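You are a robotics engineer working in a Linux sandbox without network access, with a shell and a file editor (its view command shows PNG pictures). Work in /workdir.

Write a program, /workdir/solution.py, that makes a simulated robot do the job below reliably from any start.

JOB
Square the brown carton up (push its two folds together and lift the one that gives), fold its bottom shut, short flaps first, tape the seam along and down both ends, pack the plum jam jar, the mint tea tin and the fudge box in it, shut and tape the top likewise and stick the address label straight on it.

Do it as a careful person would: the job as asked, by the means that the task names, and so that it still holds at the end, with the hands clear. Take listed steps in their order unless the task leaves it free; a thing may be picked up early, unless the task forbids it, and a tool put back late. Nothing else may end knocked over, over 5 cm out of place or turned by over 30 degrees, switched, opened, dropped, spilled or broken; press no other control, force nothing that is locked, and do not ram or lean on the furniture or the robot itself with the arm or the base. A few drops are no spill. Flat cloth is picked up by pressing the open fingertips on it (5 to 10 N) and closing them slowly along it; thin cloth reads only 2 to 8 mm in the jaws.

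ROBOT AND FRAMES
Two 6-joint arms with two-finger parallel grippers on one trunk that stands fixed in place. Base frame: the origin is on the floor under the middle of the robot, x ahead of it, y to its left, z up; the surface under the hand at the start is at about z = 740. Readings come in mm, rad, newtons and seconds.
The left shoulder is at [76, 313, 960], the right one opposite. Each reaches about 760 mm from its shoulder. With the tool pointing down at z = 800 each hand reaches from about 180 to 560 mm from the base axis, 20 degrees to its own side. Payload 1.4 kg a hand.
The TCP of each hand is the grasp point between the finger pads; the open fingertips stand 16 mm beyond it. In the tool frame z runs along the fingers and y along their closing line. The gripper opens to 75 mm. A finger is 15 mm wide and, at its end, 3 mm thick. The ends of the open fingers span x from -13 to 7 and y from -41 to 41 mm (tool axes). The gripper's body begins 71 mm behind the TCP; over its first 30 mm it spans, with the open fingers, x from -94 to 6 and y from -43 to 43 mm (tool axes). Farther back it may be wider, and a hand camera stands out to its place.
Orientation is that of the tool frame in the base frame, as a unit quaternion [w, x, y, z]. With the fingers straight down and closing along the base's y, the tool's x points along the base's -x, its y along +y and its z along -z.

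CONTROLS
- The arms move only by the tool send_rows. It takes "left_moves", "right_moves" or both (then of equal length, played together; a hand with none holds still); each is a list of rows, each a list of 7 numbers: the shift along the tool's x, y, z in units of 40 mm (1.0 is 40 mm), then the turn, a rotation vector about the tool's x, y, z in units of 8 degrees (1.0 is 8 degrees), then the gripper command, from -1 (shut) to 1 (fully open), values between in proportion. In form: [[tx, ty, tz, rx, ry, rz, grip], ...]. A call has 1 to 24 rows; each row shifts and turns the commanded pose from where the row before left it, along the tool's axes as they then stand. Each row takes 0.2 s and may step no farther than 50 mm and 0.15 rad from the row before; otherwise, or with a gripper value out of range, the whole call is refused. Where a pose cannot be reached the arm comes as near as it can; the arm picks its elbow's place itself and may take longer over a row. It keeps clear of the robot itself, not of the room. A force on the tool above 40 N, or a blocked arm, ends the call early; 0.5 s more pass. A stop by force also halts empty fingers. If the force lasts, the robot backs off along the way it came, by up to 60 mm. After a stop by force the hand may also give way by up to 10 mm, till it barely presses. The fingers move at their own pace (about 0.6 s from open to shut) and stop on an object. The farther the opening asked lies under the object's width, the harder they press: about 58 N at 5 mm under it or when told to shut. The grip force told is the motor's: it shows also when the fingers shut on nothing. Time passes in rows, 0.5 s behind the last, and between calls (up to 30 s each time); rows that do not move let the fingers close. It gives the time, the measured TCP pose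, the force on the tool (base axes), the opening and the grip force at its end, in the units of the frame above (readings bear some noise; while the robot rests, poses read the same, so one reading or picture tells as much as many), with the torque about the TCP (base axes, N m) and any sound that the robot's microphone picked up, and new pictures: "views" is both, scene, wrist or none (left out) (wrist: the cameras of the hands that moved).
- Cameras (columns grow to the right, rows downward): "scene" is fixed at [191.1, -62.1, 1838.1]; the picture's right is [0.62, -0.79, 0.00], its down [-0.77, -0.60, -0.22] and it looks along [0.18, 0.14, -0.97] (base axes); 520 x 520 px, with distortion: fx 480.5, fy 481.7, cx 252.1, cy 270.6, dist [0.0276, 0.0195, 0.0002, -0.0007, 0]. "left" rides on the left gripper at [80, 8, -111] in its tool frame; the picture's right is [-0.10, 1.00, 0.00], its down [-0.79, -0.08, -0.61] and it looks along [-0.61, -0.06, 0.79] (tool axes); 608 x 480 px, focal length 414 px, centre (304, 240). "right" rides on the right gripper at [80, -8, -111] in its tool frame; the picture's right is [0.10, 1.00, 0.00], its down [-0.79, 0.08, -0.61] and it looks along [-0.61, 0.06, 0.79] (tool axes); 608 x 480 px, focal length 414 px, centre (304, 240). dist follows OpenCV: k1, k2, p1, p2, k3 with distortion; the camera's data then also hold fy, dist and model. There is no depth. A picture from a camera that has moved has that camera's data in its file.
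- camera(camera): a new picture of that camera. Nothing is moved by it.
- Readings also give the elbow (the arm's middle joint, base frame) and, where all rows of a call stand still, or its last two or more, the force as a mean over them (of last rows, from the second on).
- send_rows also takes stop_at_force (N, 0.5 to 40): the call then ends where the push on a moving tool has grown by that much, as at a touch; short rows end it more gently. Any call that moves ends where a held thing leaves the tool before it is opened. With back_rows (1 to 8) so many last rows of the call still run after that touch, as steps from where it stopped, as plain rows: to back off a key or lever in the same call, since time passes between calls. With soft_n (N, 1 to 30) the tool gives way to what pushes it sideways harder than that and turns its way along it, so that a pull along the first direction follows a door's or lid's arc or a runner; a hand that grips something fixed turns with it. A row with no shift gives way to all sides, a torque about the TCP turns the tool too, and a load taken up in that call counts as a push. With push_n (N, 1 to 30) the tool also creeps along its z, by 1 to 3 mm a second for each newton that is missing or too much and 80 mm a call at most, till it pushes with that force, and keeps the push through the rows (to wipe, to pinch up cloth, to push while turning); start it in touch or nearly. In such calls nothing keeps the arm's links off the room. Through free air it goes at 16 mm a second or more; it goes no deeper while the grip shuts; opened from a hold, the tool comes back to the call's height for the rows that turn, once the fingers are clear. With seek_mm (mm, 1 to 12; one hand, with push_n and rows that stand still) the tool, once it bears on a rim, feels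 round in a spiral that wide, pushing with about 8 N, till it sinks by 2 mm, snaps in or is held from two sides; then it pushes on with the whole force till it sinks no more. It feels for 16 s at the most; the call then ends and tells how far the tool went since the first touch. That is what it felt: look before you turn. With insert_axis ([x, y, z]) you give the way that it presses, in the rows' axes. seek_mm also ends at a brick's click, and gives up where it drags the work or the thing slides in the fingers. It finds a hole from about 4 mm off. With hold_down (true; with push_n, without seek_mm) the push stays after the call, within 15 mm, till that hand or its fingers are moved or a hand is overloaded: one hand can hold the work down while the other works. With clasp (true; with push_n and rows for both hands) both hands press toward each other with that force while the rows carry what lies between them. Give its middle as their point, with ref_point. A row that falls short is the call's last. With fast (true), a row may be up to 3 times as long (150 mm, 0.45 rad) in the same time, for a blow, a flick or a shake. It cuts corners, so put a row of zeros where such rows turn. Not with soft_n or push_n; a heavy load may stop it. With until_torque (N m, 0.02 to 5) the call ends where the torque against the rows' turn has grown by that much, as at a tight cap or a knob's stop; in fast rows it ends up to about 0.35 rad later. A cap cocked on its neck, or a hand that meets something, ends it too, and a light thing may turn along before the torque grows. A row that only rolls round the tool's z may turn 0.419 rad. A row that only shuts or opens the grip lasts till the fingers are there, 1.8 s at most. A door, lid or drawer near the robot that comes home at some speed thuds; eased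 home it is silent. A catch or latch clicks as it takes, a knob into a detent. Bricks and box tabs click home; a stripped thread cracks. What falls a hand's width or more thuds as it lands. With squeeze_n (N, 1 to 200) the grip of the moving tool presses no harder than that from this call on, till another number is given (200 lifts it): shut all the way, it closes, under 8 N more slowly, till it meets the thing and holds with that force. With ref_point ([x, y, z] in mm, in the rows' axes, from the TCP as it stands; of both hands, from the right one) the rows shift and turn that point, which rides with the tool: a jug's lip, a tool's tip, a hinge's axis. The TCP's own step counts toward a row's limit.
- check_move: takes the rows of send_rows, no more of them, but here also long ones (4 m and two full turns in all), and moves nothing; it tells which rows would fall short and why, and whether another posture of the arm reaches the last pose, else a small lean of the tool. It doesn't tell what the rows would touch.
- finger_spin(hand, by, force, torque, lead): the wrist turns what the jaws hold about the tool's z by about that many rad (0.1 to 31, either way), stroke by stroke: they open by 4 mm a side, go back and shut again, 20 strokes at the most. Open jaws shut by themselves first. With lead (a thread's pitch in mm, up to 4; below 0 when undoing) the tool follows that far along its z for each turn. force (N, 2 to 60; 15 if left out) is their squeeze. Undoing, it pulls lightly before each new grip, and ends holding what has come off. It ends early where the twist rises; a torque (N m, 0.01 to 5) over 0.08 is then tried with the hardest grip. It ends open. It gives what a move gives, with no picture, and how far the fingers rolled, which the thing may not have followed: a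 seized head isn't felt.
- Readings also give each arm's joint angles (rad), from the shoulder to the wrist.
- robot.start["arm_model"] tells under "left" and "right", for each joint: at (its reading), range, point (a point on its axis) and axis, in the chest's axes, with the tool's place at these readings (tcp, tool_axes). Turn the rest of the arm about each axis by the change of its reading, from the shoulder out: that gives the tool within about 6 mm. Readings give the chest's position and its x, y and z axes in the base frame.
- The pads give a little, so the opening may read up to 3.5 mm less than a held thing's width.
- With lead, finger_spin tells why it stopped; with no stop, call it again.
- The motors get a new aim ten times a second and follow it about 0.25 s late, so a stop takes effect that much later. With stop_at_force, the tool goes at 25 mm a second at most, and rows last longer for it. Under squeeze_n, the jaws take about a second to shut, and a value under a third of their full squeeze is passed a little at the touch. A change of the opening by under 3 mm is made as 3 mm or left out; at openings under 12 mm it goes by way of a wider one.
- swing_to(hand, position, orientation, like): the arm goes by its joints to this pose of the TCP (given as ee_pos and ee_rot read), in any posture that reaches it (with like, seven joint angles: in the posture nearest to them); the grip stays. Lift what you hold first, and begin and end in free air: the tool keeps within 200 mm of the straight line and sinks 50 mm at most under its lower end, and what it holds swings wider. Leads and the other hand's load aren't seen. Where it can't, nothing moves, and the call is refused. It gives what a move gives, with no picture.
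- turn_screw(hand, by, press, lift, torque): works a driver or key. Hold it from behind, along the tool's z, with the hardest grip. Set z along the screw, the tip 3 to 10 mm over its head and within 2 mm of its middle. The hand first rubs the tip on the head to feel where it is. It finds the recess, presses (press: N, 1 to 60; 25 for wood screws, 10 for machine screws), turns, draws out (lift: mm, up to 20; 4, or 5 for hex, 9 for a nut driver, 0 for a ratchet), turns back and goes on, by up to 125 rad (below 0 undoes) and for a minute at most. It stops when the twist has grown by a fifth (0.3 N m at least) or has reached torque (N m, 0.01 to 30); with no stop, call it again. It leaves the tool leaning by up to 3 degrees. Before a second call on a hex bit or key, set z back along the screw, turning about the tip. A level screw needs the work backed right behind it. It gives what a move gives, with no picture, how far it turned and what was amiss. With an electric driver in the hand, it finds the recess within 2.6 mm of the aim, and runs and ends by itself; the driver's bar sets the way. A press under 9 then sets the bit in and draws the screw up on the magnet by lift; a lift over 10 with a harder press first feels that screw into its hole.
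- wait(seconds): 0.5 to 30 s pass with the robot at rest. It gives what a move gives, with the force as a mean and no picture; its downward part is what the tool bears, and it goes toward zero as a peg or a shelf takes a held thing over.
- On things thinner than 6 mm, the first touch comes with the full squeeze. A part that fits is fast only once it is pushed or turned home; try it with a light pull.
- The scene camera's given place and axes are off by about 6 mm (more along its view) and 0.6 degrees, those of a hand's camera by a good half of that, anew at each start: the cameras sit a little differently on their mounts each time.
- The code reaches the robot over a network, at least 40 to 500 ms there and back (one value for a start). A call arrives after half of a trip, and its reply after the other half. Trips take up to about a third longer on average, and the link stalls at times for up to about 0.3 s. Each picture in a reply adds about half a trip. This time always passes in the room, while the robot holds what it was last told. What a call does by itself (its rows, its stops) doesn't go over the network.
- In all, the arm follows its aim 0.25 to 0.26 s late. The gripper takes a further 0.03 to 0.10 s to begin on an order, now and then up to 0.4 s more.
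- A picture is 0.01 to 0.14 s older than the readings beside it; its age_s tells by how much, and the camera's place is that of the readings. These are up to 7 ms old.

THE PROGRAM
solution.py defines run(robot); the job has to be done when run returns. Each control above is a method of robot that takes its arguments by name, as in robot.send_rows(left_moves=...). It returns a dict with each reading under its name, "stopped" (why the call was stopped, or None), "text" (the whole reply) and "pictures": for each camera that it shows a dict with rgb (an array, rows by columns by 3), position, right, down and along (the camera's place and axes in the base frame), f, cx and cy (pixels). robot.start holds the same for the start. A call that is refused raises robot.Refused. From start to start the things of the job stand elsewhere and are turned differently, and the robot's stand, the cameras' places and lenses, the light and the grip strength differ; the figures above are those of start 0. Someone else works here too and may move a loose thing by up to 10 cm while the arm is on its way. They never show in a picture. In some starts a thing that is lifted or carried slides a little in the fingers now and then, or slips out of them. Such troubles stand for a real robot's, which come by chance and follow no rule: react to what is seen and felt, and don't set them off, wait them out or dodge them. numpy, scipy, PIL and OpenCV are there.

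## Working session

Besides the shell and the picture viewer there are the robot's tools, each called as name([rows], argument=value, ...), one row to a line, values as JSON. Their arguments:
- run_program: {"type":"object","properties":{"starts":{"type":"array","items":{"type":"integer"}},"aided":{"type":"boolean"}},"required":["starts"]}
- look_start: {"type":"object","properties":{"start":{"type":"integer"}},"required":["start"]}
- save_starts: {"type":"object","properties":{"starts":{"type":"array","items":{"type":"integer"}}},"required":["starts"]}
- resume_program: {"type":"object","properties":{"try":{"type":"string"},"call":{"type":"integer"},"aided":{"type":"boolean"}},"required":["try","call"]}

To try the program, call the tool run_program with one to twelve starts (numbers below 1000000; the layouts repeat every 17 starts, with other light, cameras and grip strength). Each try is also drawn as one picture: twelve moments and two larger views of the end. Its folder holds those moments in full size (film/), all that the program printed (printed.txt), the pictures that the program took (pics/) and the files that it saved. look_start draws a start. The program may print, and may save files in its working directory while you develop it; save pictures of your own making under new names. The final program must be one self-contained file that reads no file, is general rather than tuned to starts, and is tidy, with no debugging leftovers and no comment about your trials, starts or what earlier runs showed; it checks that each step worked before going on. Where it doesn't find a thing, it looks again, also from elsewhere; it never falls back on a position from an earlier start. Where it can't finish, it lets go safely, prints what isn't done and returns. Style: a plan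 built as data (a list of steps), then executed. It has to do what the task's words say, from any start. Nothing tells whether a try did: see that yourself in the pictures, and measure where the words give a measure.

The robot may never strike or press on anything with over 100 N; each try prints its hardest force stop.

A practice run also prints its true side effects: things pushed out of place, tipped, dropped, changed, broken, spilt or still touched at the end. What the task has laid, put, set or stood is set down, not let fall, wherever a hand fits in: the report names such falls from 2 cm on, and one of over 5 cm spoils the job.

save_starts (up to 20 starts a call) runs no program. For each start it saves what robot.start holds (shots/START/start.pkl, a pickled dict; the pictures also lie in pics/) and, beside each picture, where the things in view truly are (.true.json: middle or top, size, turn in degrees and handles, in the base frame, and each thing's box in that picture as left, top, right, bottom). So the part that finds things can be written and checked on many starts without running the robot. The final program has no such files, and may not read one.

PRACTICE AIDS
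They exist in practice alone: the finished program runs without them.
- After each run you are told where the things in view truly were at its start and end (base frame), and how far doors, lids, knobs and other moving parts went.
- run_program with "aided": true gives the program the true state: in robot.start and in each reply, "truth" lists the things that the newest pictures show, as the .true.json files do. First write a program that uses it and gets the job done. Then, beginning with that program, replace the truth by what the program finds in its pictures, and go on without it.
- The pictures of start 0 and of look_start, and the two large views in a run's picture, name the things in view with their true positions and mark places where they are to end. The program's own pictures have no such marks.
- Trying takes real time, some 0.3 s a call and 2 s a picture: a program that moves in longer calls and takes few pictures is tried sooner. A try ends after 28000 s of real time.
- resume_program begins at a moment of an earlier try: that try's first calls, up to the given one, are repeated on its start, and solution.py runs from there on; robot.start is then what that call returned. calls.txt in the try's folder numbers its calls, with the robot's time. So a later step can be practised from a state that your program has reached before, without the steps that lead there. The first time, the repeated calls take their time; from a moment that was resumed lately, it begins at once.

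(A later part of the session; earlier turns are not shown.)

View /workdir/pics/all0.png

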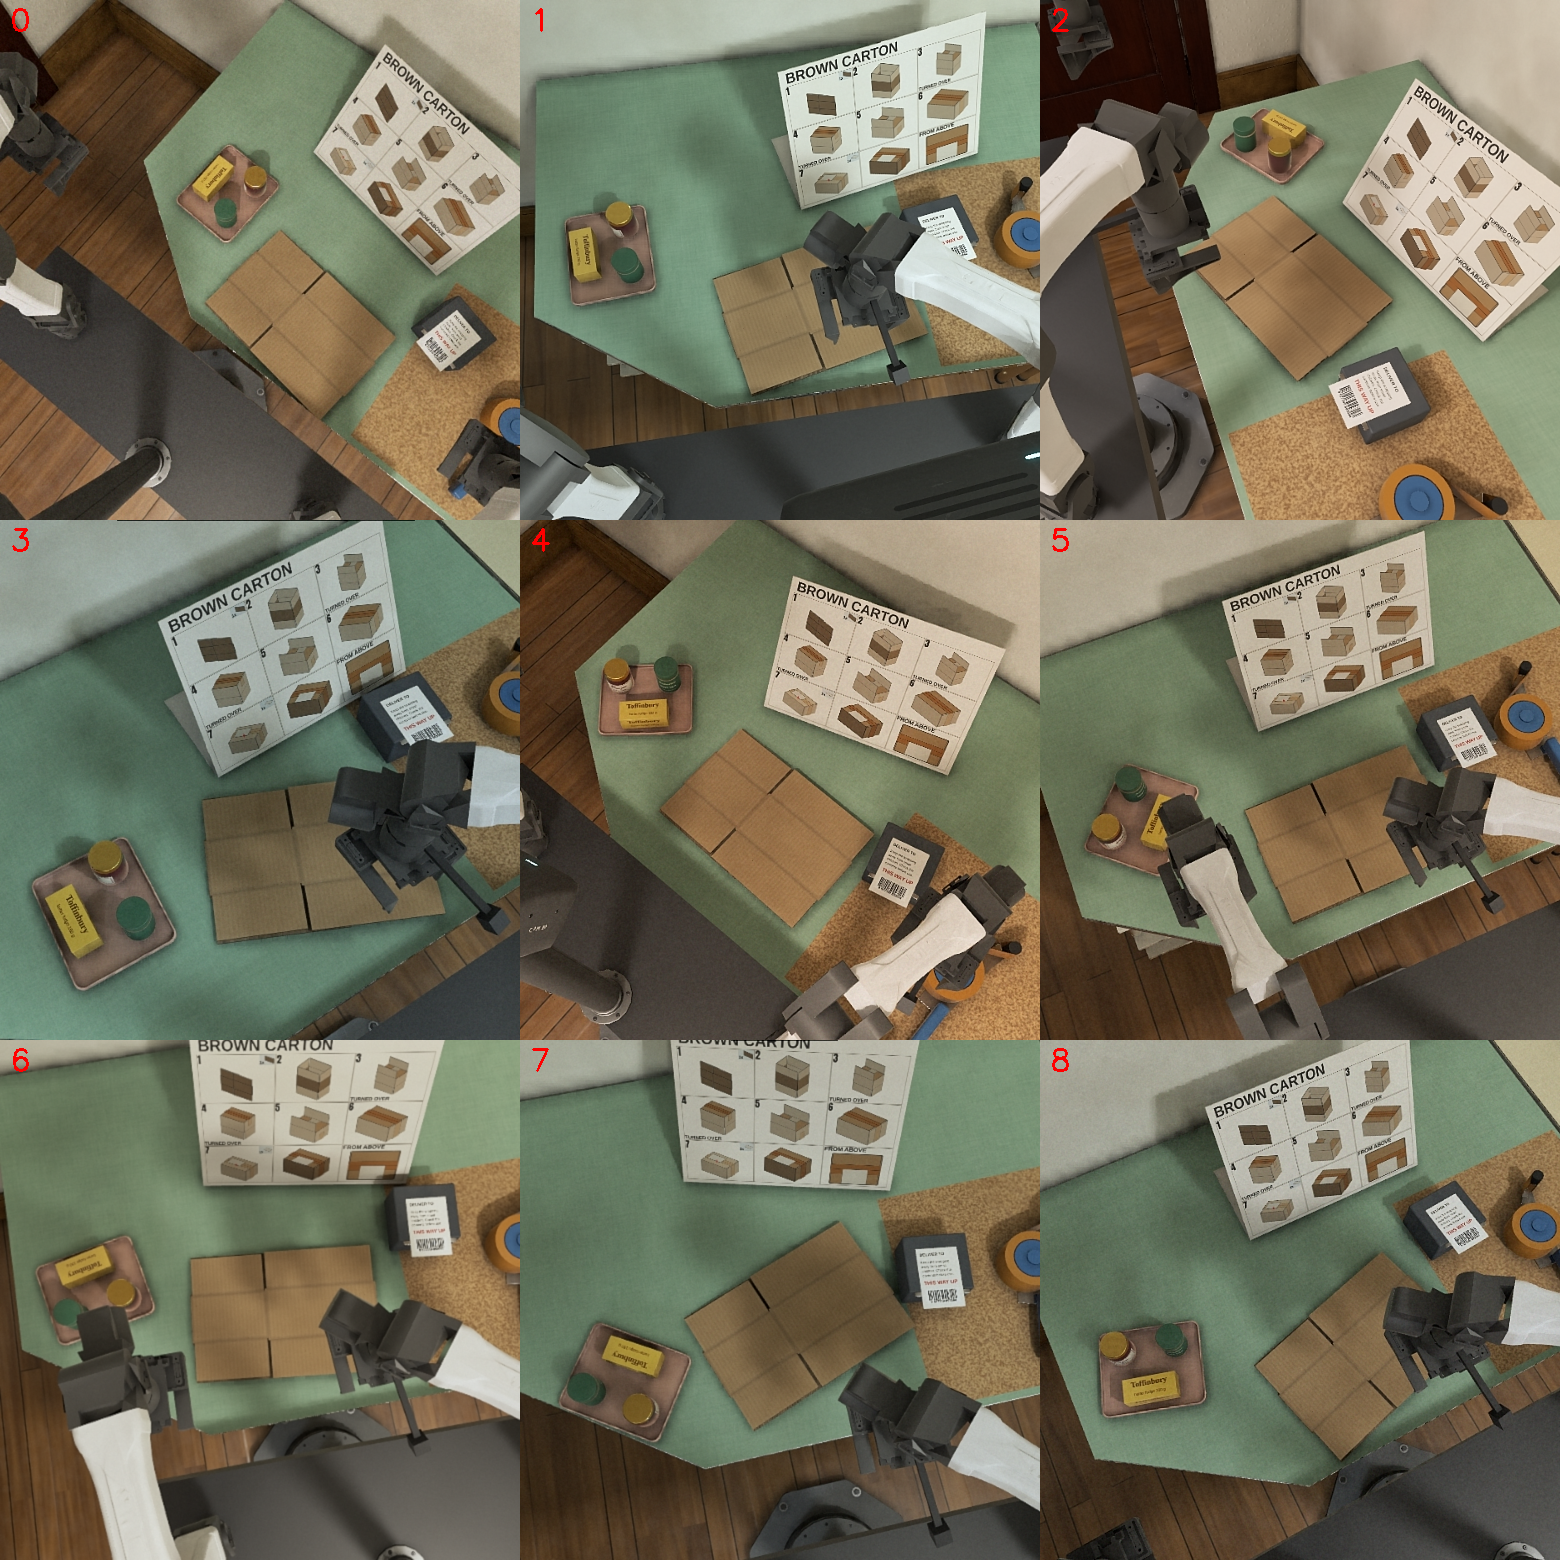

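View /workdir/pics/all1.png

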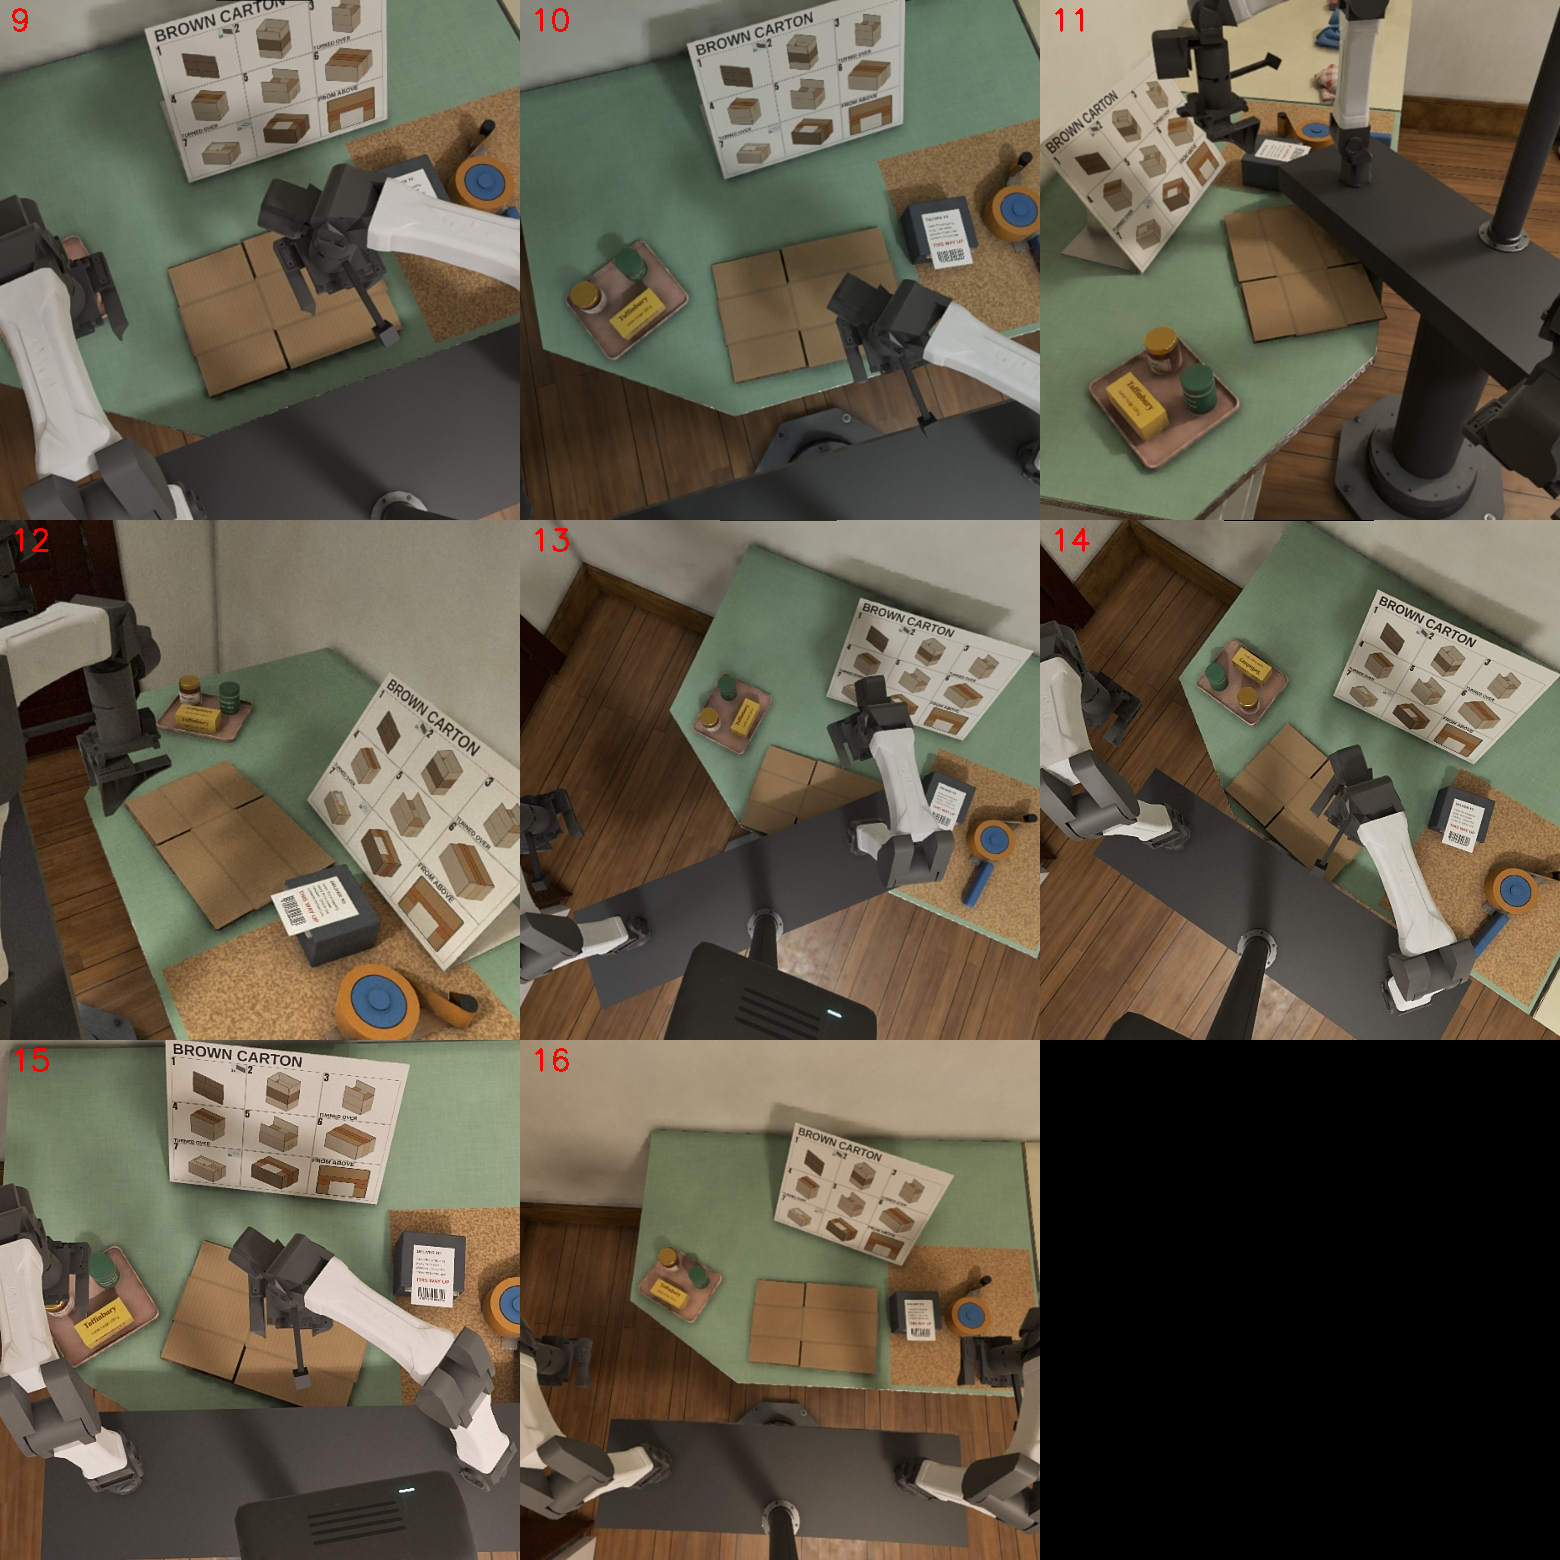

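```bash
cd /workdir; python3 -c "
import json,glob
for s in range(17):
    T={}
    for c in ['scene','left','right']:
        for t in json.load(open(f'shots/{s}/pics/000_{c}.true.json'))['things']: T[t['name']]=t
    print('==',s)
    for n,t in sorted(T.items()):
        t={k:v for k,v in t.items() if k not in ('box','name','moves','shut_open','tilt')}
        if s<3 or 'flap' not in n: print('  ',n,t)
"
```

```text
== 0
   address label {'centre': [516.0, -343.0, 815.0], 'size': [76.0, 114.0, 0.0], 'yaw': -106.0, 'foot_top_z': [814.0, 816.0]}
   blue tape gun {'centre': [422.0, -552.0, 769.0], 'size': [307.0, 125.0, 58.0], 'yaw': -15.0, 'foot_top_z': [740.0, 798.0], 'handles': [[327.0, -544.0, 769.0]]}
   brown carton back bottom flap {'centre': [269.0, -131.0, 751.0], 'handles': [[235.0, -162.0, 751.0]], 'axis': [-0.13, -0.99, 0.0], 'pivot': [307.0, -136.0, 751.0], 'now': 0.0}
   brown carton back top flap {'centre': [445.0, -153.0, 751.0], 'handles': [[474.0, -157.0, 751.0]], 'axis': [0.13, 0.99, 0.0], 'pivot': [407.0, -149.0, 751.0], 'now': 0.0}
   brown carton back wall {'centre': [357.0, -142.0, 751.0], 'axis': [-0.99, 0.13, 0.0], 'pivot': [343.0, -251.0, 749.0], 'now': 178.0}
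   brown carton inside {'top': [332.0, 12.0, 818.0], 'size': [208.0, 138.0], 'yaw': -97.0}
   brown carton right bottom flap {'centre': [268.0, -166.0, 744.0], 'handles': [[242.0, -138.0, 744.0]], 'axis': [0.13, 0.99, -0.03], 'pivot': [306.0, -171.0, 744.0], 'now': -0.0}
   brown carton right top flap {'centre': [437.0, -188.0, 744.0], 'handles': [[466.0, -192.0, 744.0]], 'axis': [-0.13, -0.99, 0.03], 'pivot': [399.0, -183.0, 744.0], 'now': -0.0}
   brown carton right wall {'centre': [352.0, -177.0, 744.0], 'axis': [-0.99, 0.13, 0.0], 'pivot': [362.0, -102.0, 743.0], 'now': 2.0}
   fudge box {'centre': [512.0, 298.0, 764.0], 'size': [100.0, 45.0, 40.0], 'yaw': 179.0, 'foot_top_z': [744.0, 784.0]}
   gift tray {'centre': [509.0, 253.0, 746.0], 'size': [200.0, 170.0, 12.0], 'yaw': 177.0, 'foot_top_z': [740.0, 752.0]}
   label feeder {'centre': [541.0, -350.0, 777.0], 'size': [120.0, 118.0, 75.0], 'yaw': -106.0, 'foot_top_z': [740.0, 815.0]}
   mint tea tin {'centre': [457.0, 216.0, 779.0], 'size': [51.0, 51.0, 70.0], 'yaw': 177.0, 'foot_top_z': [744.0, 814.0]}
   plum jam jar {'centre': [562.0, 210.0, 778.0], 'size': [54.0, 54.0, 68.0], 'yaw': 177.0, 'foot_top_z': [744.0, 812.0]}
== 1
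   address label {'centre': [470.0, -307.0, 815.0], 'size': [76.0, 114.0, 0.0], 'yaw': -81.0, 'foot_top_z': [814.0, 816.0]}
   brown carton {'centre': [375.0, 33.0, 742.0], 'size': [220.0, 101.0, 4.0], 'yaw': -79.0, 'foot_top_z': [740.0, 743.0]}
   brown carton back bottom flap {'centre': [317.0, -131.0, 751.0], 'handles': [[294.0, -172.0, 751.0]], 'axis': [0.19, -0.98, 0.0], 'pivot': [354.0, -124.0, 751.0], 'now': 0.0}
   brown carton back top flap {'centre': [491.0, -97.0, 751.0], 'handles': [[520.0, -91.0, 751.0]], 'axis': [-0.19, 0.98, 0.0], 'pivot': [453.0, -104.0, 751.0], 'now': 0.0}
   brown carton back wall {'centre': [404.0, -114.0, 751.0], 'axis': [-0.98, -0.19, 0.0], 'pivot': [425.0, -222.0, 749.0], 'now': 178.0}
   brown carton front bottom flap {'centre': [287.0, 16.0, 742.0], 'handles': [[251.0, 45.0, 742.0]], 'axis': [-0.19, 0.98, 0.0], 'pivot': [325.0, 23.0, 742.0], 'now': 0.0}
   brown carton front top flap {'centre': [462.0, 50.0, 742.0], 'handles': [[491.0, 56.0, 742.0]], 'axis': [0.19, -0.98, 0.0], 'pivot': [424.0, 43.0, 742.0], 'now': 0.0}
   brown carton inside {'top': [331.0, 24.0, 818.0], 'size': [208.0, 138.0], 'yaw': -79.0}
   brown carton left bottom flap {'centre': [284.0, 51.0, 748.0], 'handles': [[260.0, 22.0, 749.0]], 'axis': [0.19, -0.98, 0.03], 'pivot': [322.0, 58.0, 748.0], 'now': 0.0}
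   brown carton left top flap {'centre': [451.0, 84.0, 748.0], 'handles': [[480.0, 90.0, 748.0]], 'axis': [-0.19, 0.98, -0.03], 'pivot': [414.0, 77.0, 748.0], 'now': 0.0}
   brown carton left wall {'centre': [368.0, 67.0, 748.0], 'axis': [-0.98, -0.19, 0.0], 'pivot': [382.0, -6.0, 749.0], 'now': 2.0}
   fudge box {'centre': [559.0, 413.0, 764.0], 'size': [100.0, 45.0, 40.0], 'yaw': -174.0, 'foot_top_z': [744.0, 784.0]}
   gift tray {'centre': [562.0, 368.0, 746.0], 'size': [200.0, 170.0, 12.0], 'yaw': -176.0, 'foot_top_z': [740.0, 752.0]}
   label feeder {'centre': [495.0, -303.0, 777.0], 'size': [120.0, 118.0, 75.0], 'yaw': -81.0, 'foot_top_z': [740.0, 815.0]}
   mint tea tin {'centre': [515.0, 325.0, 779.0], 'size': [51.0, 51.0, 70.0], 'yaw': -176.0, 'foot_top_z': [744.0, 814.0]}
   plum jam jar {'centre': [619.0, 331.0, 778.0], 'size': [54.0, 54.0, 68.0], 'yaw': -176.0, 'foot_top_z': [744.0, 812.0]}
== 2
   address label {'centre': [523.0, -301.0, 815.0], 'size': [76.0, 114.0, 0.0], 'yaw': -90.0, 'foot_top_z': [814.0, 816.0]}
   brown carton {'centre': [463.0, 69.0, 742.0], 'size': [220.0, 101.0, 4.0], 'yaw': -70.0, 'foot_top_z': [740.0, 743.0]}
   brown carton back bottom flap {'centre': [430.0, -103.0, 751.0], 'handles': [[414.0, -146.0, 751.0]], 'axis': [0.34, -0.94, 0.0], 'pivot': [466.0, -90.0, 751.0], 'now': 0.0}
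   brown carton back top flap {'centre': [597.0, -42.0, 751.0], 'handles': [[625.0, -32.0, 751.0]], 'axis': [-0.34, 0.94, 0.0], 'pivot': [561.0, -55.0, 751.0], 'now': 0.0}
   brown carton back wall {'centre': [514.0, -73.0, 751.0], 'axis': [-0.94, -0.34, 0.0], 'pivot': [551.0, -176.0, 749.0], 'now': 178.0}
   brown carton front bottom flap {'centre': [379.0, 39.0, 742.0], 'handles': [[339.0, 62.0, 742.0]], 'axis': [-0.34, 0.94, 0.0], 'pivot': [415.0, 51.0, 742.0], 'now': 0.0}
   brown carton front top flap {'centre': [547.0, 99.0, 742.0], 'handles': [[575.0, 109.0, 742.0]], 'axis': [0.34, -0.94, 0.0], 'pivot': [511.0, 86.0, 742.0], 'now': 0.0}
   brown carton inside {'top': [421.0, 54.0, 818.0], 'size': [208.0, 138.0], 'yaw': -70.0}
   brown carton left bottom flap {'centre': [371.0, 73.0, 748.0], 'handles': [[351.0, 40.0, 749.0]], 'axis': [0.34, -0.94, 0.03], 'pivot': [407.0, 86.0, 748.0], 'now': 0.0}
   brown carton left top flap {'centre': [531.0, 130.0, 748.0], 'handles': [[559.0, 140.0, 748.0]], 'axis': [-0.34, 0.94, -0.03], 'pivot': [495.0, 117.0, 748.0], 'now': 0.0}
   brown carton left wall {'centre': [451.0, 102.0, 748.0], 'axis': [-0.94, -0.34, 0.0], 'pivot': [476.0, 31.0, 749.0], 'now': 2.0}
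   brown carton right bottom flap {'centre': [446.0, -134.0, 744.0], 'handles': [[409.0, -122.0, 744.0]], 'axis': [-0.34, 0.94, -0.03], 'pivot': [482.0, -121.0, 744.0], 'now': -0.0}
   brown carton right wall {'centre': [526.0, -106.0, 744.0], 'axis': [-0.94, -0.34, 0.0], 'pivot': [500.0, -35.0, 743.0], 'now': 2.0}
   fudge box {'centre': [635.0, 381.0, 764.0], 'size': [100.0, 45.0, 40.0], 'yaw': 122.0, 'foot_top_z': [744.0, 784.0]}
   mint tea tin {'centre': [537.0, 382.0, 779.0], 'size': [51.0, 51.0, 70.0], 'yaw': 120.0, 'foot_top_z': [744.0, 814.0]}
   plum jam jar {'centre': [590.0, 291.0, 778.0], 'size': [54.0, 54.0, 68.0], 'yaw': 120.0, 'foot_top_z': [744.0, 812.0]}
== 3
   address label {'centre': [534.0, -308.0, 815.0], 'size': [76.0, 114.0, 0.0], 'yaw': -95.0, 'foot_top_z': [814.0, 816.0]}
   brown carton {'centre': [466.0, 23.0, 742.0], 'size': [220.0, 101.0, 4.0], 'yaw': -114.0, 'foot_top_z': [740.0, 743.0]}
   brown carton back wall {'centre': [405.0, -114.0, 751.0], 'axis': [-0.91, 0.41, 0.0], 'pivot': [360.0, -214.0, 749.0], 'now': 178.0}
   brown carton inside {'top': [426.0, 41.0, 818.0], 'size': [208.0, 138.0], 'yaw': -114.0}
   brown carton left wall {'centre': [481.0, 55.0, 748.0], 'axis': [-0.91, 0.41, 0.0], 'pivot': [450.0, -14.0, 749.0], 'now': 2.0}
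   fudge box {'centre': [538.0, 345.0, 764.0], 'size': [100.0, 45.0, 40.0], 'yaw': -180.0, 'foot_top_z': [744.0, 784.0]}
   gift tray {'centre': [536.0, 300.0, 746.0], 'size': [200.0, 170.0, 12.0], 'yaw': 178.0, 'foot_top_z': [740.0, 752.0]}
   label feeder {'centre': [560.0, -310.0, 777.0], 'size': [120.0, 118.0, 75.0], 'yaw': -95.0, 'foot_top_z': [740.0, 815.0]}
   mint tea tin {'centre': [485.0, 262.0, 779.0], 'size': [51.0, 51.0, 70.0], 'yaw': 178.0, 'foot_top_z': [744.0, 814.0]}
   plum jam jar {'centre': [590.0, 258.0, 778.0], 'size': [54.0, 54.0, 68.0], 'yaw': 178.0, 'foot_top_z': [744.0, 812.0]}
== 4
   address label {'centre': [465.0, -257.0, 815.0], 'size': [76.0, 114.0, 0.0], 'yaw': -78.0, 'foot_top_z': [814.0, 816.0]}
   blue tape gun {'centre': [351.0, -447.0, 769.0], 'size': [307.0, 125.0, 58.0], 'yaw': -2.0, 'foot_top_z': [740.0, 798.0], 'handles': [[257.0, -461.0, 769.0]]}
   brown carton {'centre': [400.0, 92.0, 742.0], 'size': [220.0, 101.0, 4.0], 'yaw': -92.0, 'foot_top_z': [740.0, 743.0]}
   brown carton back wall {'centre': [395.0, -58.0, 751.0], 'axis': [-1.0, 0.04, 0.0], 'pivot': [390.0, -168.0, 749.0], 'now': 178.0}
   brown carton inside {'top': [356.0, 94.0, 818.0], 'size': [208.0, 138.0], 'yaw': -92.0}
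   brown carton right wall {'centre': [393.0, -93.0, 744.0], 'axis': [-1.0, 0.04, 0.0], 'pivot': [396.0, -18.0, 743.0], 'now': 2.0}
   fudge box {'centre': [416.0, 370.0, 764.0], 'size': [100.0, 45.0, 40.0], 'yaw': -47.0, 'foot_top_z': [744.0, 784.0]}
   gift tray {'centre': [450.0, 400.0, 746.0], 'size': [200.0, 170.0, 12.0], 'yaw': -49.0, 'foot_top_z': [740.0, 752.0]}
   label feeder {'centre': [490.0, -251.0, 777.0], 'size': [120.0, 118.0, 75.0], 'yaw': -78.0, 'foot_top_z': [740.0, 815.0]}
   mint tea tin {'centre': [513.0, 389.0, 779.0], 'size': [51.0, 51.0, 70.0], 'yaw': -49.0, 'foot_top_z': [744.0, 814.0]}
   plum jam jar {'centre': [444.0, 467.0, 778.0], 'size': [54.0, 54.0, 68.0], 'yaw': -49.0, 'foot_top_z': [744.0, 812.0]}
== 5
   address label {'centre': [524.0, -255.0, 815.0], 'size': [76.0, 114.0, 0.0], 'yaw': -90.0, 'foot_top_z': [814.0, 816.0]}
   brown carton {'centre': [455.0, 100.0, 742.0], 'size': [220.0, 101.0, 4.0], 'yaw': -90.0, 'foot_top_z': [740.0, 743.0]}
   brown carton back wall {'centre': [455.0, -50.0, 751.0], 'axis': [-1.0, 0.0, 0.0], 'pivot': [455.0, -160.0, 749.0], 'now': 178.0}
   brown carton inside {'top': [410.0, 100.0, 818.0], 'size': [208.0, 138.0], 'yaw': -90.0}
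   brown carton left wall {'centre': [455.0, 135.0, 748.0], 'axis': [-1.0, 0.0, 0.0], 'pivot': [455.0, 60.0, 749.0], 'now': 2.0}
   fudge box {'centre': [613.0, 370.0, 764.0], 'size': [100.0, 45.0, 40.0], 'yaw': -40.0, 'foot_top_z': [744.0, 784.0]}
   gift tray {'centre': [643.0, 403.0, 746.0], 'size': [200.0, 170.0, 12.0], 'yaw': -42.0, 'foot_top_z': [740.0, 752.0]}
   label feeder {'centre': [550.0, -255.0, 777.0], 'size': [120.0, 118.0, 75.0], 'yaw': -90.0, 'foot_top_z': [740.0, 815.0]}
   mint tea tin {'centre': [707.0, 399.0, 779.0], 'size': [51.0, 51.0, 70.0], 'yaw': -42.0, 'foot_top_z': [744.0, 814.0]}
   plum jam jar {'centre': [629.0, 470.0, 778.0], 'size': [54.0, 54.0, 68.0], 'yaw': -42.0, 'foot_top_z': [744.0, 812.0]}
== 6
   address label {'centre': [535.0, -198.0, 815.0], 'size': [76.0, 114.0, 0.0], 'yaw': -97.0, 'foot_top_z': [814.0, 816.0]}
   brown carton {'centre': [437.0, 173.0, 742.0], 'size': [220.0, 101.0, 4.0], 'yaw': -96.0, 'foot_top_z': [740.0, 743.0]}
   brown carton back wall {'centre': [421.0, 24.0, 751.0], 'axis': [-0.99, 0.11, 0.0], 'pivot': [409.0, -85.0, 749.0], 'now': 178.0}
   brown carton inside {'top': [393.0, 178.0, 818.0], 'size': [208.0, 138.0], 'yaw': -96.0}
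   brown carton left wall {'centre': [441.0, 208.0, 748.0], 'axis': [-0.99, 0.11, 0.0], 'pivot': [433.0, 134.0, 749.0], 'now': 2.0}
   fudge box {'centre': [587.0, 472.0, 764.0], 'size': [100.0, 45.0, 40.0], 'yaw': 103.0, 'foot_top_z': [744.0, 784.0]}
   gift tray {'centre': [543.0, 463.0, 746.0], 'size': [200.0, 170.0, 12.0], 'yaw': 101.0, 'foot_top_z': [740.0, 752.0]}
   label feeder {'centre': [561.0, -201.0, 777.0], 'size': [120.0, 118.0, 75.0], 'yaw': -97.0, 'foot_top_z': [740.0, 815.0]}
   mint tea tin {'centre': [494.0, 505.0, 779.0], 'size': [51.0, 51.0, 70.0], 'yaw': 101.0, 'foot_top_z': [744.0, 814.0]}
   plum jam jar {'centre': [514.0, 402.0, 778.0], 'size': [54.0, 54.0, 68.0], 'yaw': 101.0, 'foot_top_z': [744.0, 812.0]}
== 7
   address label {'centre': [559.0, -257.0, 815.0], 'size': [76.0, 114.0, 0.0], 'yaw': -98.0, 'foot_top_z': [814.0, 816.0]}
   brown carton {'centre': [521.0, 78.0, 742.0], 'size': [220.0, 101.0, 4.0], 'yaw': -70.0, 'foot_top_z': [740.0, 743.0]}
   brown carton back wall {'centre': [574.0, -62.0, 751.0], 'axis': [-0.94, -0.35, 0.0], 'pivot': [612.0, -165.0, 749.0], 'now': 178.0}
   brown carton inside {'top': [480.0, 63.0, 818.0], 'size': [208.0, 138.0], 'yaw': -70.0}
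   brown carton left wall {'centre': [509.0, 111.0, 748.0], 'axis': [-0.94, -0.35, 0.0], 'pivot': [535.0, 41.0, 749.0], 'now': 2.0}
   fudge box {'centre': [544.0, 324.0, 764.0], 'size': [100.0, 45.0, 40.0], 'yaw': 59.0, 'foot_top_z': [744.0, 784.0]}
   gift tray {'centre': [506.0, 348.0, 746.0], 'size': [200.0, 170.0, 12.0], 'yaw': 57.0, 'foot_top_z': [740.0, 752.0]}
   label feeder {'centre': [585.0, -260.0, 777.0], 'size': [120.0, 118.0, 75.0], 'yaw': -98.0, 'foot_top_z': [740.0, 815.0]}
   mint tea tin {'centre': [499.0, 412.0, 779.0], 'size': [51.0, 51.0, 70.0], 'yaw': 57.0, 'foot_top_z': [744.0, 814.0]}
   plum jam jar {'centre': [443.0, 323.0, 778.0], 'size': [54.0, 54.0, 68.0], 'yaw': 57.0, 'foot_top_z': [744.0, 812.0]}
== 8
   address label {'centre': [537.0, -268.0, 815.0], 'size': [76.0, 114.0, 0.0], 'yaw': -85.0, 'foot_top_z': [814.0, 816.0]}
   brown carton {'centre': [382.0, 91.0, 742.0], 'size': [220.0, 101.0, 4.0], 'yaw': -75.0, 'foot_top_z': [740.0, 743.0]}
   brown carton back wall {'centre': [421.0, -54.0, 751.0], 'axis': [-0.96, -0.27, 0.0], 'pivot': [451.0, -160.0, 749.0], 'now': 178.0}
   brown carton inside {'top': [339.0, 79.0, 818.0], 'size': [208.0, 138.0], 'yaw': -75.0}
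   brown carton left wall {'centre': [372.0, 125.0, 748.0], 'axis': [-0.96, -0.27, 0.0], 'pivot': [392.0, 52.0, 749.0], 'now': 2.0}
   fudge box {'centre': [518.0, 424.0, 764.0], 'size': [100.0, 45.0, 40.0], 'yaw': -106.0, 'foot_top_z': [744.0, 784.0]}
   label feeder {'centre': [563.0, -266.0, 777.0], 'size': [120.0, 118.0, 75.0], 'yaw': -85.0, 'foot_top_z': [740.0, 815.0]}
   mint tea tin {'centre': [583.0, 350.0, 779.0], 'size': [51.0, 51.0, 70.0], 'yaw': -108.0, 'foot_top_z': [744.0, 814.0]}
   plum jam jar {'centre': [616.0, 450.0, 778.0], 'size': [54.0, 54.0, 68.0], 'yaw': -108.0, 'foot_top_z': [744.0, 812.0]}
== 9
   address label {'centre': [424.0, -255.0, 815.0], 'size': [76.0, 114.0, 0.0], 'yaw': -90.0, 'foot_top_z': [814.0, 816.0]}
   brown carton {'centre': [355.0, 100.0, 742.0], 'size': [220.0, 101.0, 4.0], 'yaw': -90.0, 'foot_top_z': [740.0, 743.0]}
   brown carton back wall {'centre': [355.0, -50.0, 751.0], 'axis': [-1.0, 0.0, 0.0], 'pivot': [355.0, -160.0, 749.0], 'now': 178.0}
   brown carton inside {'top': [310.0, 100.0, 818.0], 'size': [208.0, 138.0], 'yaw': -90.0}
   brown carton left wall {'centre': [355.0, 135.0, 748.0], 'axis': [-1.0, 0.0, 0.0], 'pivot': [355.0, 60.0, 749.0], 'now': 2.0}
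   fudge box {'centre': [543.0, 435.0, 764.0], 'size': [100.0, 45.0, 40.0], 'yaw': 104.0, 'foot_top_z': [744.0, 784.0]}
   gift tray {'centre': [499.0, 426.0, 746.0], 'size': [200.0, 170.0, 12.0], 'yaw': 102.0, 'foot_top_z': [740.0, 752.0]}
   label feeder {'centre': [450.0, -255.0, 777.0], 'size': [120.0, 118.0, 75.0], 'yaw': -90.0, 'foot_top_z': [740.0, 815.0]}
   mint tea tin {'centre': [450.0, 467.0, 779.0], 'size': [51.0, 51.0, 70.0], 'yaw': 102.0, 'foot_top_z': [744.0, 814.0]}
   plum jam jar {'centre': [471.0, 364.0, 778.0], 'size': [54.0, 54.0, 68.0], 'yaw': 102.0, 'foot_top_z': [744.0, 812.0]}
== 10
   address label {'centre': [485.0, -311.0, 815.0], 'size': [76.0, 114.0, 0.0], 'yaw': -96.0, 'foot_top_z': [814.0, 816.0]}
   brown carton {'centre': [449.0, 54.0, 742.0], 'size': [220.0, 101.0, 4.0], 'yaw': -93.0, 'foot_top_z': [740.0, 743.0]}
   brown carton back wall {'centre': [441.0, -95.0, 751.0], 'axis': [-1.0, 0.05, 0.0], 'pivot': [435.0, -205.0, 749.0], 'now': 178.0}
   brown carton inside {'top': [404.0, 57.0, 818.0], 'size': [208.0, 138.0], 'yaw': -93.0}
   brown carton left wall {'centre': [451.0, 89.0, 748.0], 'axis': [-1.0, 0.05, 0.0], 'pivot': [447.0, 15.0, 749.0], 'now': 2.0}
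   fudge box {'centre': [513.0, 320.0, 764.0], 'size': [100.0, 45.0, 40.0], 'yaw': -64.0, 'foot_top_z': [744.0, 784.0]}
   label feeder {'centre': [511.0, -314.0, 777.0], 'size': [120.0, 118.0, 75.0], 'yaw': -96.0, 'foot_top_z': [740.0, 815.0]}
   mint tea tin {'centre': [611.0, 310.0, 779.0], 'size': [51.0, 51.0, 70.0], 'yaw': -66.0, 'foot_top_z': [744.0, 814.0]}
   plum jam jar {'centre': [568.0, 406.0, 778.0], 'size': [54.0, 54.0, 68.0], 'yaw': -66.0, 'foot_top_z': [744.0, 812.0]}
== 11
   address label {'centre': [87.0, -529.0, 815.0], 'size': [76.0, 114.0, 0.0], 'yaw': -142.0, 'foot_top_z': [814.0, 816.0]}
   brown carton {'centre': [261.0, -185.0, 742.0], 'size': [220.0, 101.0, 4.0], 'yaw': -111.0, 'foot_top_z': [740.0, 743.0]}
   brown carton back wall {'centre': [207.0, -325.0, 751.0], 'axis': [-0.93, 0.36, 0.0], 'pivot': [167.0, -427.0, 749.0], 'now': 178.0}
   brown carton inside {'top': [219.0, -169.0, 818.0], 'size': [208.0, 138.0], 'yaw': -111.0}
   brown carton left wall {'centre': [274.0, -152.0, 748.0], 'axis': [-0.93, 0.36, 0.0], 'pivot': [246.0, -222.0, 749.0], 'now': 2.0}
   carton leaflet {'centre': [398.0, -612.0, 873.0], 'size': [420.0, 193.0, 265.0], 'yaw': -143.0, 'foot_top_z': [740.0, 1005.0]}
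   fudge box {'centre': [641.0, -111.0, 764.0], 'size': [100.0, 45.0, 40.0], 'yaw': 100.0, 'foot_top_z': [744.0, 784.0]}
   label feeder {'centre': [103.0, -549.0, 777.0], 'size': [120.0, 118.0, 75.0], 'yaw': -142.0, 'foot_top_z': [740.0, 815.0]}
   mint tea tin {'centre': [550.0, -72.0, 779.0], 'size': [51.0, 51.0, 70.0], 'yaw': 98.0, 'foot_top_z': [744.0, 814.0]}
   plum jam jar {'centre': [564.0, -176.0, 778.0], 'size': [54.0, 54.0, 68.0], 'yaw': 98.0, 'foot_top_z': [744.0, 812.0]}
== 12
   address label {'centre': [524.0, -250.0, 815.0], 'size': [76.0, 114.0, 0.0], 'yaw': -97.0, 'foot_top_z': [814.0, 816.0]}
   brown carton {'centre': [477.0, 86.0, 742.0], 'size': [220.0, 101.0, 4.0], 'yaw': -82.0, 'foot_top_z': [740.0, 743.0]}
   brown carton back wall {'centre': [497.0, -63.0, 751.0], 'axis': [-0.99, -0.13, 0.0], 'pivot': [512.0, -172.0, 749.0], 'now': 178.0}
   brown carton inside {'top': [433.0, 80.0, 818.0], 'size': [208.0, 138.0], 'yaw': -82.0}
   brown carton left wall {'centre': [472.0, 121.0, 748.0], 'axis': [-0.99, -0.13, 0.0], 'pivot': [482.0, 46.0, 749.0], 'now': 2.0}
   brown carton right wall {'centre': [502.0, -98.0, 744.0], 'axis': [-0.99, -0.13, 0.0], 'pivot': [492.0, -23.0, 743.0], 'now': 2.0}
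   fudge box {'centre': [581.0, 362.0, 764.0], 'size': [100.0, 45.0, 40.0], 'yaw': -42.0, 'foot_top_z': [744.0, 784.0]}
   mint tea tin {'centre': [676.0, 388.0, 779.0], 'size': [51.0, 51.0, 70.0], 'yaw': -44.0, 'foot_top_z': [744.0, 814.0]}
   plum jam jar {'centre': [600.0, 461.0, 778.0], 'size': [54.0, 54.0, 68.0], 'yaw': -44.0, 'foot_top_z': [744.0, 812.0]}
== 13
   address label {'centre': [59.0, -560.0, 815.0], 'size': [76.0, 114.0, 0.0], 'yaw': -135.0, 'foot_top_z': [814.0, 816.0]}
   brown carton back wall {'centre': [147.0, -299.0, 751.0], 'axis': [-0.75, 0.66, 0.0], 'pivot': [74.0, -382.0, 749.0], 'now': 178.0}
   brown carton inside {'top': [212.0, -157.0, 818.0], 'size': [208.0, 138.0], 'yaw': -131.0}
   brown carton left wall {'centre': [269.0, -160.0, 748.0], 'axis': [-0.75, 0.66, 0.0], 'pivot': [219.0, -216.0, 749.0], 'now': 2.0}
   carton leaflet {'centre': [424.0, -622.0, 873.0], 'size': [420.0, 193.0, 265.0], 'yaw': -130.0, 'foot_top_z': [740.0, 1005.0]}
   fudge box {'centre': [505.0, -150.0, 764.0], 'size': [100.0, 45.0, 40.0], 'yaw': -47.0, 'foot_top_z': [744.0, 784.0]}
   gift tray {'centre': [539.0, -120.0, 746.0], 'size': [200.0, 170.0, 12.0], 'yaw': -49.0, 'foot_top_z': [740.0, 752.0]}
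   label feeder {'centre': [77.0, -579.0, 777.0], 'size': [120.0, 118.0, 75.0], 'yaw': -135.0, 'foot_top_z': [740.0, 815.0]}
   mint tea tin {'centre': [602.0, -132.0, 779.0], 'size': [51.0, 51.0, 70.0], 'yaw': -49.0, 'foot_top_z': [744.0, 814.0]}
   plum jam jar {'centre': [533.0, -53.0, 778.0], 'size': [54.0, 54.0, 68.0], 'yaw': -49.0, 'foot_top_z': [744.0, 812.0]}
== 14
   address label {'centre': [461.0, -262.0, 815.0], 'size': [76.0, 114.0, 0.0], 'yaw': -76.0, 'foot_top_z': [814.0, 816.0]}
   brown carton {'centre': [319.0, 164.0, 742.0], 'size': [220.0, 101.0, 4.0], 'yaw': -99.0, 'foot_top_z': [740.0, 743.0]}
   brown carton back wall {'centre': [295.0, 16.0, 751.0], 'axis': [-0.99, 0.16, 0.0], 'pivot': [278.0, -92.0, 749.0], 'now': 178.0}
   brown carton inside {'top': [275.0, 171.0, 818.0], 'size': [208.0, 138.0], 'yaw': -99.0}
   brown carton left wall {'centre': [324.0, 199.0, 748.0], 'axis': [-0.99, 0.16, 0.0], 'pivot': [312.0, 125.0, 749.0], 'now': 2.0}
   fudge box {'centre': [531.0, 415.0, 764.0], 'size': [100.0, 45.0, 40.0], 'yaw': 89.0, 'foot_top_z': [744.0, 784.0]}
   gift tray {'centre': [486.0, 418.0, 746.0], 'size': [200.0, 170.0, 12.0], 'yaw': 87.0, 'foot_top_z': [740.0, 752.0]}
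   label feeder {'centre': [486.0, -255.0, 777.0], 'size': [120.0, 118.0, 75.0], 'yaw': -76.0, 'foot_top_z': [740.0, 815.0]}
   mint tea tin {'centre': [449.0, 470.0, 779.0], 'size': [51.0, 51.0, 70.0], 'yaw': 87.0, 'foot_top_z': [744.0, 814.0]}
   plum jam jar {'centre': [442.0, 366.0, 778.0], 'size': [54.0, 54.0, 68.0], 'yaw': 87.0, 'foot_top_z': [744.0, 812.0]}
== 15
   address label {'centre': [405.0, -262.0, 815.0], 'size': [76.0, 114.0, 0.0], 'yaw': -97.0, 'foot_top_z': [814.0, 816.0]}
   brown carton {'centre': [354.0, 110.0, 742.0], 'size': [220.0, 101.0, 4.0], 'yaw': -110.0, 'foot_top_z': [740.0, 743.0]}
   brown carton back wall {'centre': [303.0, -31.0, 751.0], 'axis': [-0.94, 0.34, 0.0], 'pivot': [265.0, -134.0, 749.0], 'now': 178.0}
   brown carton inside {'top': [312.0, 126.0, 818.0], 'size': [208.0, 138.0], 'yaw': -110.0}
   brown carton left wall {'centre': [366.0, 143.0, 748.0], 'axis': [-0.94, 0.34, 0.0], 'pivot': [340.0, 73.0, 749.0], 'now': 2.0}
   fudge box {'centre': [339.0, 357.0, 764.0], 'size': [100.0, 45.0, 40.0], 'yaw': -57.0, 'foot_top_z': [744.0, 784.0]}
   gift tray {'centre': [377.0, 381.0, 746.0], 'size': [200.0, 170.0, 12.0], 'yaw': -59.0, 'foot_top_z': [740.0, 752.0]}
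   label feeder {'centre': [431.0, -265.0, 777.0], 'size': [120.0, 118.0, 75.0], 'yaw': -97.0, 'foot_top_z': [740.0, 815.0]}
   mint tea tin {'centre': [438.0, 359.0, 779.0], 'size': [51.0, 51.0, 70.0], 'yaw': -59.0, 'foot_top_z': [744.0, 814.0]}
   plum jam jar {'centre': [383.0, 449.0, 778.0], 'size': [54.0, 54.0, 68.0], 'yaw': -59.0, 'foot_top_z': [744.0, 812.0]}
== 16
   address label {'centre': [460.0, -367.0, 815.0], 'size': [76.0, 114.0, 0.0], 'yaw': -88.0, 'foot_top_z': [814.0, 816.0]}
   blue tape gun {'centre': [449.0, -531.0, 769.0], 'size': [307.0, 125.0, 58.0], 'yaw': 4.0, 'foot_top_z': [740.0, 798.0], 'handles': [[357.0, -554.0, 769.0]]}
   brown carton back wall {'centre': [443.0, -156.0, 751.0], 'axis': [-1.0, 0.05, 0.0], 'pivot': [438.0, -266.0, 749.0], 'now': 178.0}
   brown carton inside {'top': [406.0, -4.0, 818.0], 'size': [208.0, 138.0], 'yaw': -93.0}
   brown carton right wall {'centre': [442.0, -192.0, 744.0], 'axis': [-1.0, 0.05, 0.0], 'pivot': [445.0, -116.0, 743.0], 'now': 2.0}
   fudge box {'centre': [516.0, 348.0, 764.0], 'size': [100.0, 45.0, 40.0], 'yaw': -116.0, 'foot_top_z': [744.0, 784.0]}
   gift tray {'centre': [556.0, 326.0, 746.0], 'size': [200.0, 170.0, 12.0], 'yaw': -118.0, 'foot_top_z': [740.0, 752.0]}
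   label feeder {'centre': [486.0, -366.0, 777.0], 'size': [120.0, 118.0, 75.0], 'yaw': -88.0, 'foot_top_z': [740.0, 815.0]}
   mint tea tin {'centre': [567.0, 263.0, 779.0], 'size': [51.0, 51.0, 70.0], 'yaw': -118.0, 'foot_top_z': [744.0, 814.0]}
   plum jam jar {'centre': [617.0, 356.0, 778.0], 'size': [54.0, 54.0, 68.0], 'yaw': -118.0, 'foot_top_z': [744.0, 812.0]}
```

look_start(start=16)

```text
time_s: 0.0
left_ee_pos: [240.7, 491.6, 973.0]
left_ee_rot: [-0.002, -0.002, 1.0, 0.005]
left_contact_force: [0.0, 0.8, 0.1]
left_moment: [-0.02, -0.01, 0.0]
left_grip_width: 75.0
left_grip_force: 0.1
left_joint angles: [-0.7, 0.086, 0.0, 1.765, 1.288, 1.581, -0.696]
left_elbow: [92.9, 327.0, 1223.0]
right_ee_pos: [280.9, -433.2, 973.0]
right_ee_rot: [-0.003, 0.002, 1.0, -0.005]
right_contact_force: [0.1, 1.1, -0.1]
right_moment: [-0.01, -0.02, 0.02]
right_grip_width: 75.0
right_grip_force: 0.1
right_joint angles: [-0.459, 0.094, 0.0, 1.756, 1.292, 1.583, -0.456]
right_elbow: [99.8, -320.0, 1222.9]
chest position: [0.1, 0.2, 959.9]
chest axes: [[1.0, 0.0, 0.0], [0.0, 1.0, 0.0], [0.0, 0.0, 1.0]]
pictures: runs/002_start16/pics/000_scene.png, runs/002_start16/pics/000_right.png, runs/002_start16/pics/000_left.png
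```

View /workdir/runs/002_start16/pics/000_scene.png

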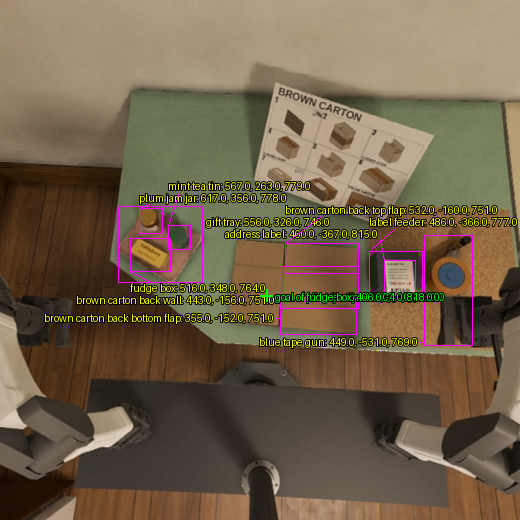

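```bash
cd /workdir; python3 -c "
import pickle, numpy as np, cv2
ims=[]
for s in range(17):
    d=pickle.load(open(f'shots/{s}/start.pkl','rb'))
    print(s, d['left_ee_pos'], d['left_ee_rot'], d['right_ee_pos'], d['right_ee_rot'],d['chest position'])
    for c in ['left','right']:
        im=d['pictures'][c]['rgb'].copy()
        im=cv2.resize(im,(304,240))
        cv2.putText(im,str(s)+c[0],(10,30),0,1,(255,0,0),2)
        ims.append(im)
ims+= [np.zeros_like(ims[0])]*2
M=np.vstack([np.hstack(ims[i*6:i*6+6]) for i in range(6)])
cv2.imwrite(f'pics/hands.png',M[...,::-1])
d=pickle.load(open(f'shots/3/start.pkl','rb'))
im=d['pictures']['scene']['rgb'][0:270,150:420]
cv2.imwrite('pics/card.png',cv2.resize(im,None,fx=4,fy=4,interpolation=cv2.INTER_CUBIC)[...,::-1])
"
```

```text
0 [244.2, 488.0, 973.4] [-0.003, -0.002, 1.0, 0.006] [279.2, -438.3, 972.1] [-0.001, 0.003, 1.0, -0.007] [0.1, 0.0, 960.1]
1 [221.8, 504.7, 975.1] [-0.001, -0.001, 1.0, 0.003] [262.8, -75.6, 975.7] [0.003, -0.003, 1.0, -0.003] [0.0, -0.1, 960.0]
2 [221.0, 506.9, 973.3] [-0.002, -0.002, 1.0, 0.006] [264.0, -72.6, 1018.0] [0.003, -0.002, 1.0, -0.001] [-0.0, 0.0, 960.0]
3 [234.3, 497.0, 974.2] [-0.003, -0.002, 1.0, 0.007] [268.6, -52.9, 975.8] [0.004, -0.003, 1.0, -0.001] [-0.1, 0.0, 960.0]
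4 [188.0, 523.2, 972.5] [-0.003, -0.004, 1.0, 0.005] [306.2, -378.6, 973.0] [-0.006, 0.002, 1.0, -0.004] [-0.1, -0.0, 960.1]
5 [349.2, 326.9, 974.1] [0.0, 0.006, 1.0, -0.002] [270.1, -32.2, 975.6] [-0.001, -0.003, 1.0, 0.005] [0.2, 0.0, 959.9]
6 [255.5, 338.4, 1028.7] [0.005, 0.006, 1.0, 0.004] [272.5, 1.5, 975.6] [0.0, -0.002, 1.0, 0.004] [-0.1, 0.1, 960.0]
7 [219.0, 512.7, 972.0] [0.0, -0.003, 1.0, 0.005] [266.9, -60.4, 974.7] [0.003, -0.002, 1.0, -0.001] [0.1, 0.1, 960.0]
8 [199.1, 520.1, 1009.9] [0.002, -0.001, 1.0, 0.01] [271.2, -15.7, 975.4] [-0.001, -0.003, 1.0, 0.004] [0.1, 0.1, 960.0]
9 [320.7, 331.2, 1005.0] [0.0, 0.005, 1.0, 0.003] [271.8, -8.9, 975.6] [-0.002, -0.002, 1.0, 0.004] [0.0, 0.0, 959.9]
10 [221.6, 508.2, 1015.8] [-0.002, -0.002, 1.0, 0.007] [264.1, -70.4, 975.2] [0.003, -0.003, 1.0, 0.001] [0.1, 0.1, 960.0]
11 [316.8, 347.2, 972.0] [-0.004, -0.001, 1.0, 0.004] [268.0, -403.2, 973.5] [0.002, 0.001, 1.0, 0.002] [-0.1, -0.0, 959.9]
12 [209.3, 515.7, 973.8] [-0.003, -0.002, 1.0, 0.007] [271.5, -22.7, 976.0] [0.0, -0.003, 1.0, 0.007] [-0.1, 0.0, 960.0]
13 [316.0, 347.1, 973.6] [-0.004, -0.003, 1.0, 0.004] [243.9, -350.4, 974.3] [-0.005, -0.006, 1.0, 0.005] [0.1, 0.1, 959.9]
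14 [158.5, 537.6, 972.5] [-0.002, -0.001, 1.0, 0.006] [272.4, 2.8, 975.9] [0.0, -0.003, 1.0, 0.003] [-0.0, -0.1, 960.2]
15 [309.5, 392.9, 974.7] [0.002, 0.005, 1.0, 0.003] [271.9, 16.4, 976.2] [0.0, -0.004, 1.0, 0.005] [0.0, -0.2, 959.9]
16 [240.7, 491.6, 973.0] [-0.002, -0.002, 1.0, 0.005] [280.9, -433.2, 973.0] [-0.003, 0.002, 1.0, -0.005] [0.1, 0.2, 959.9]
```

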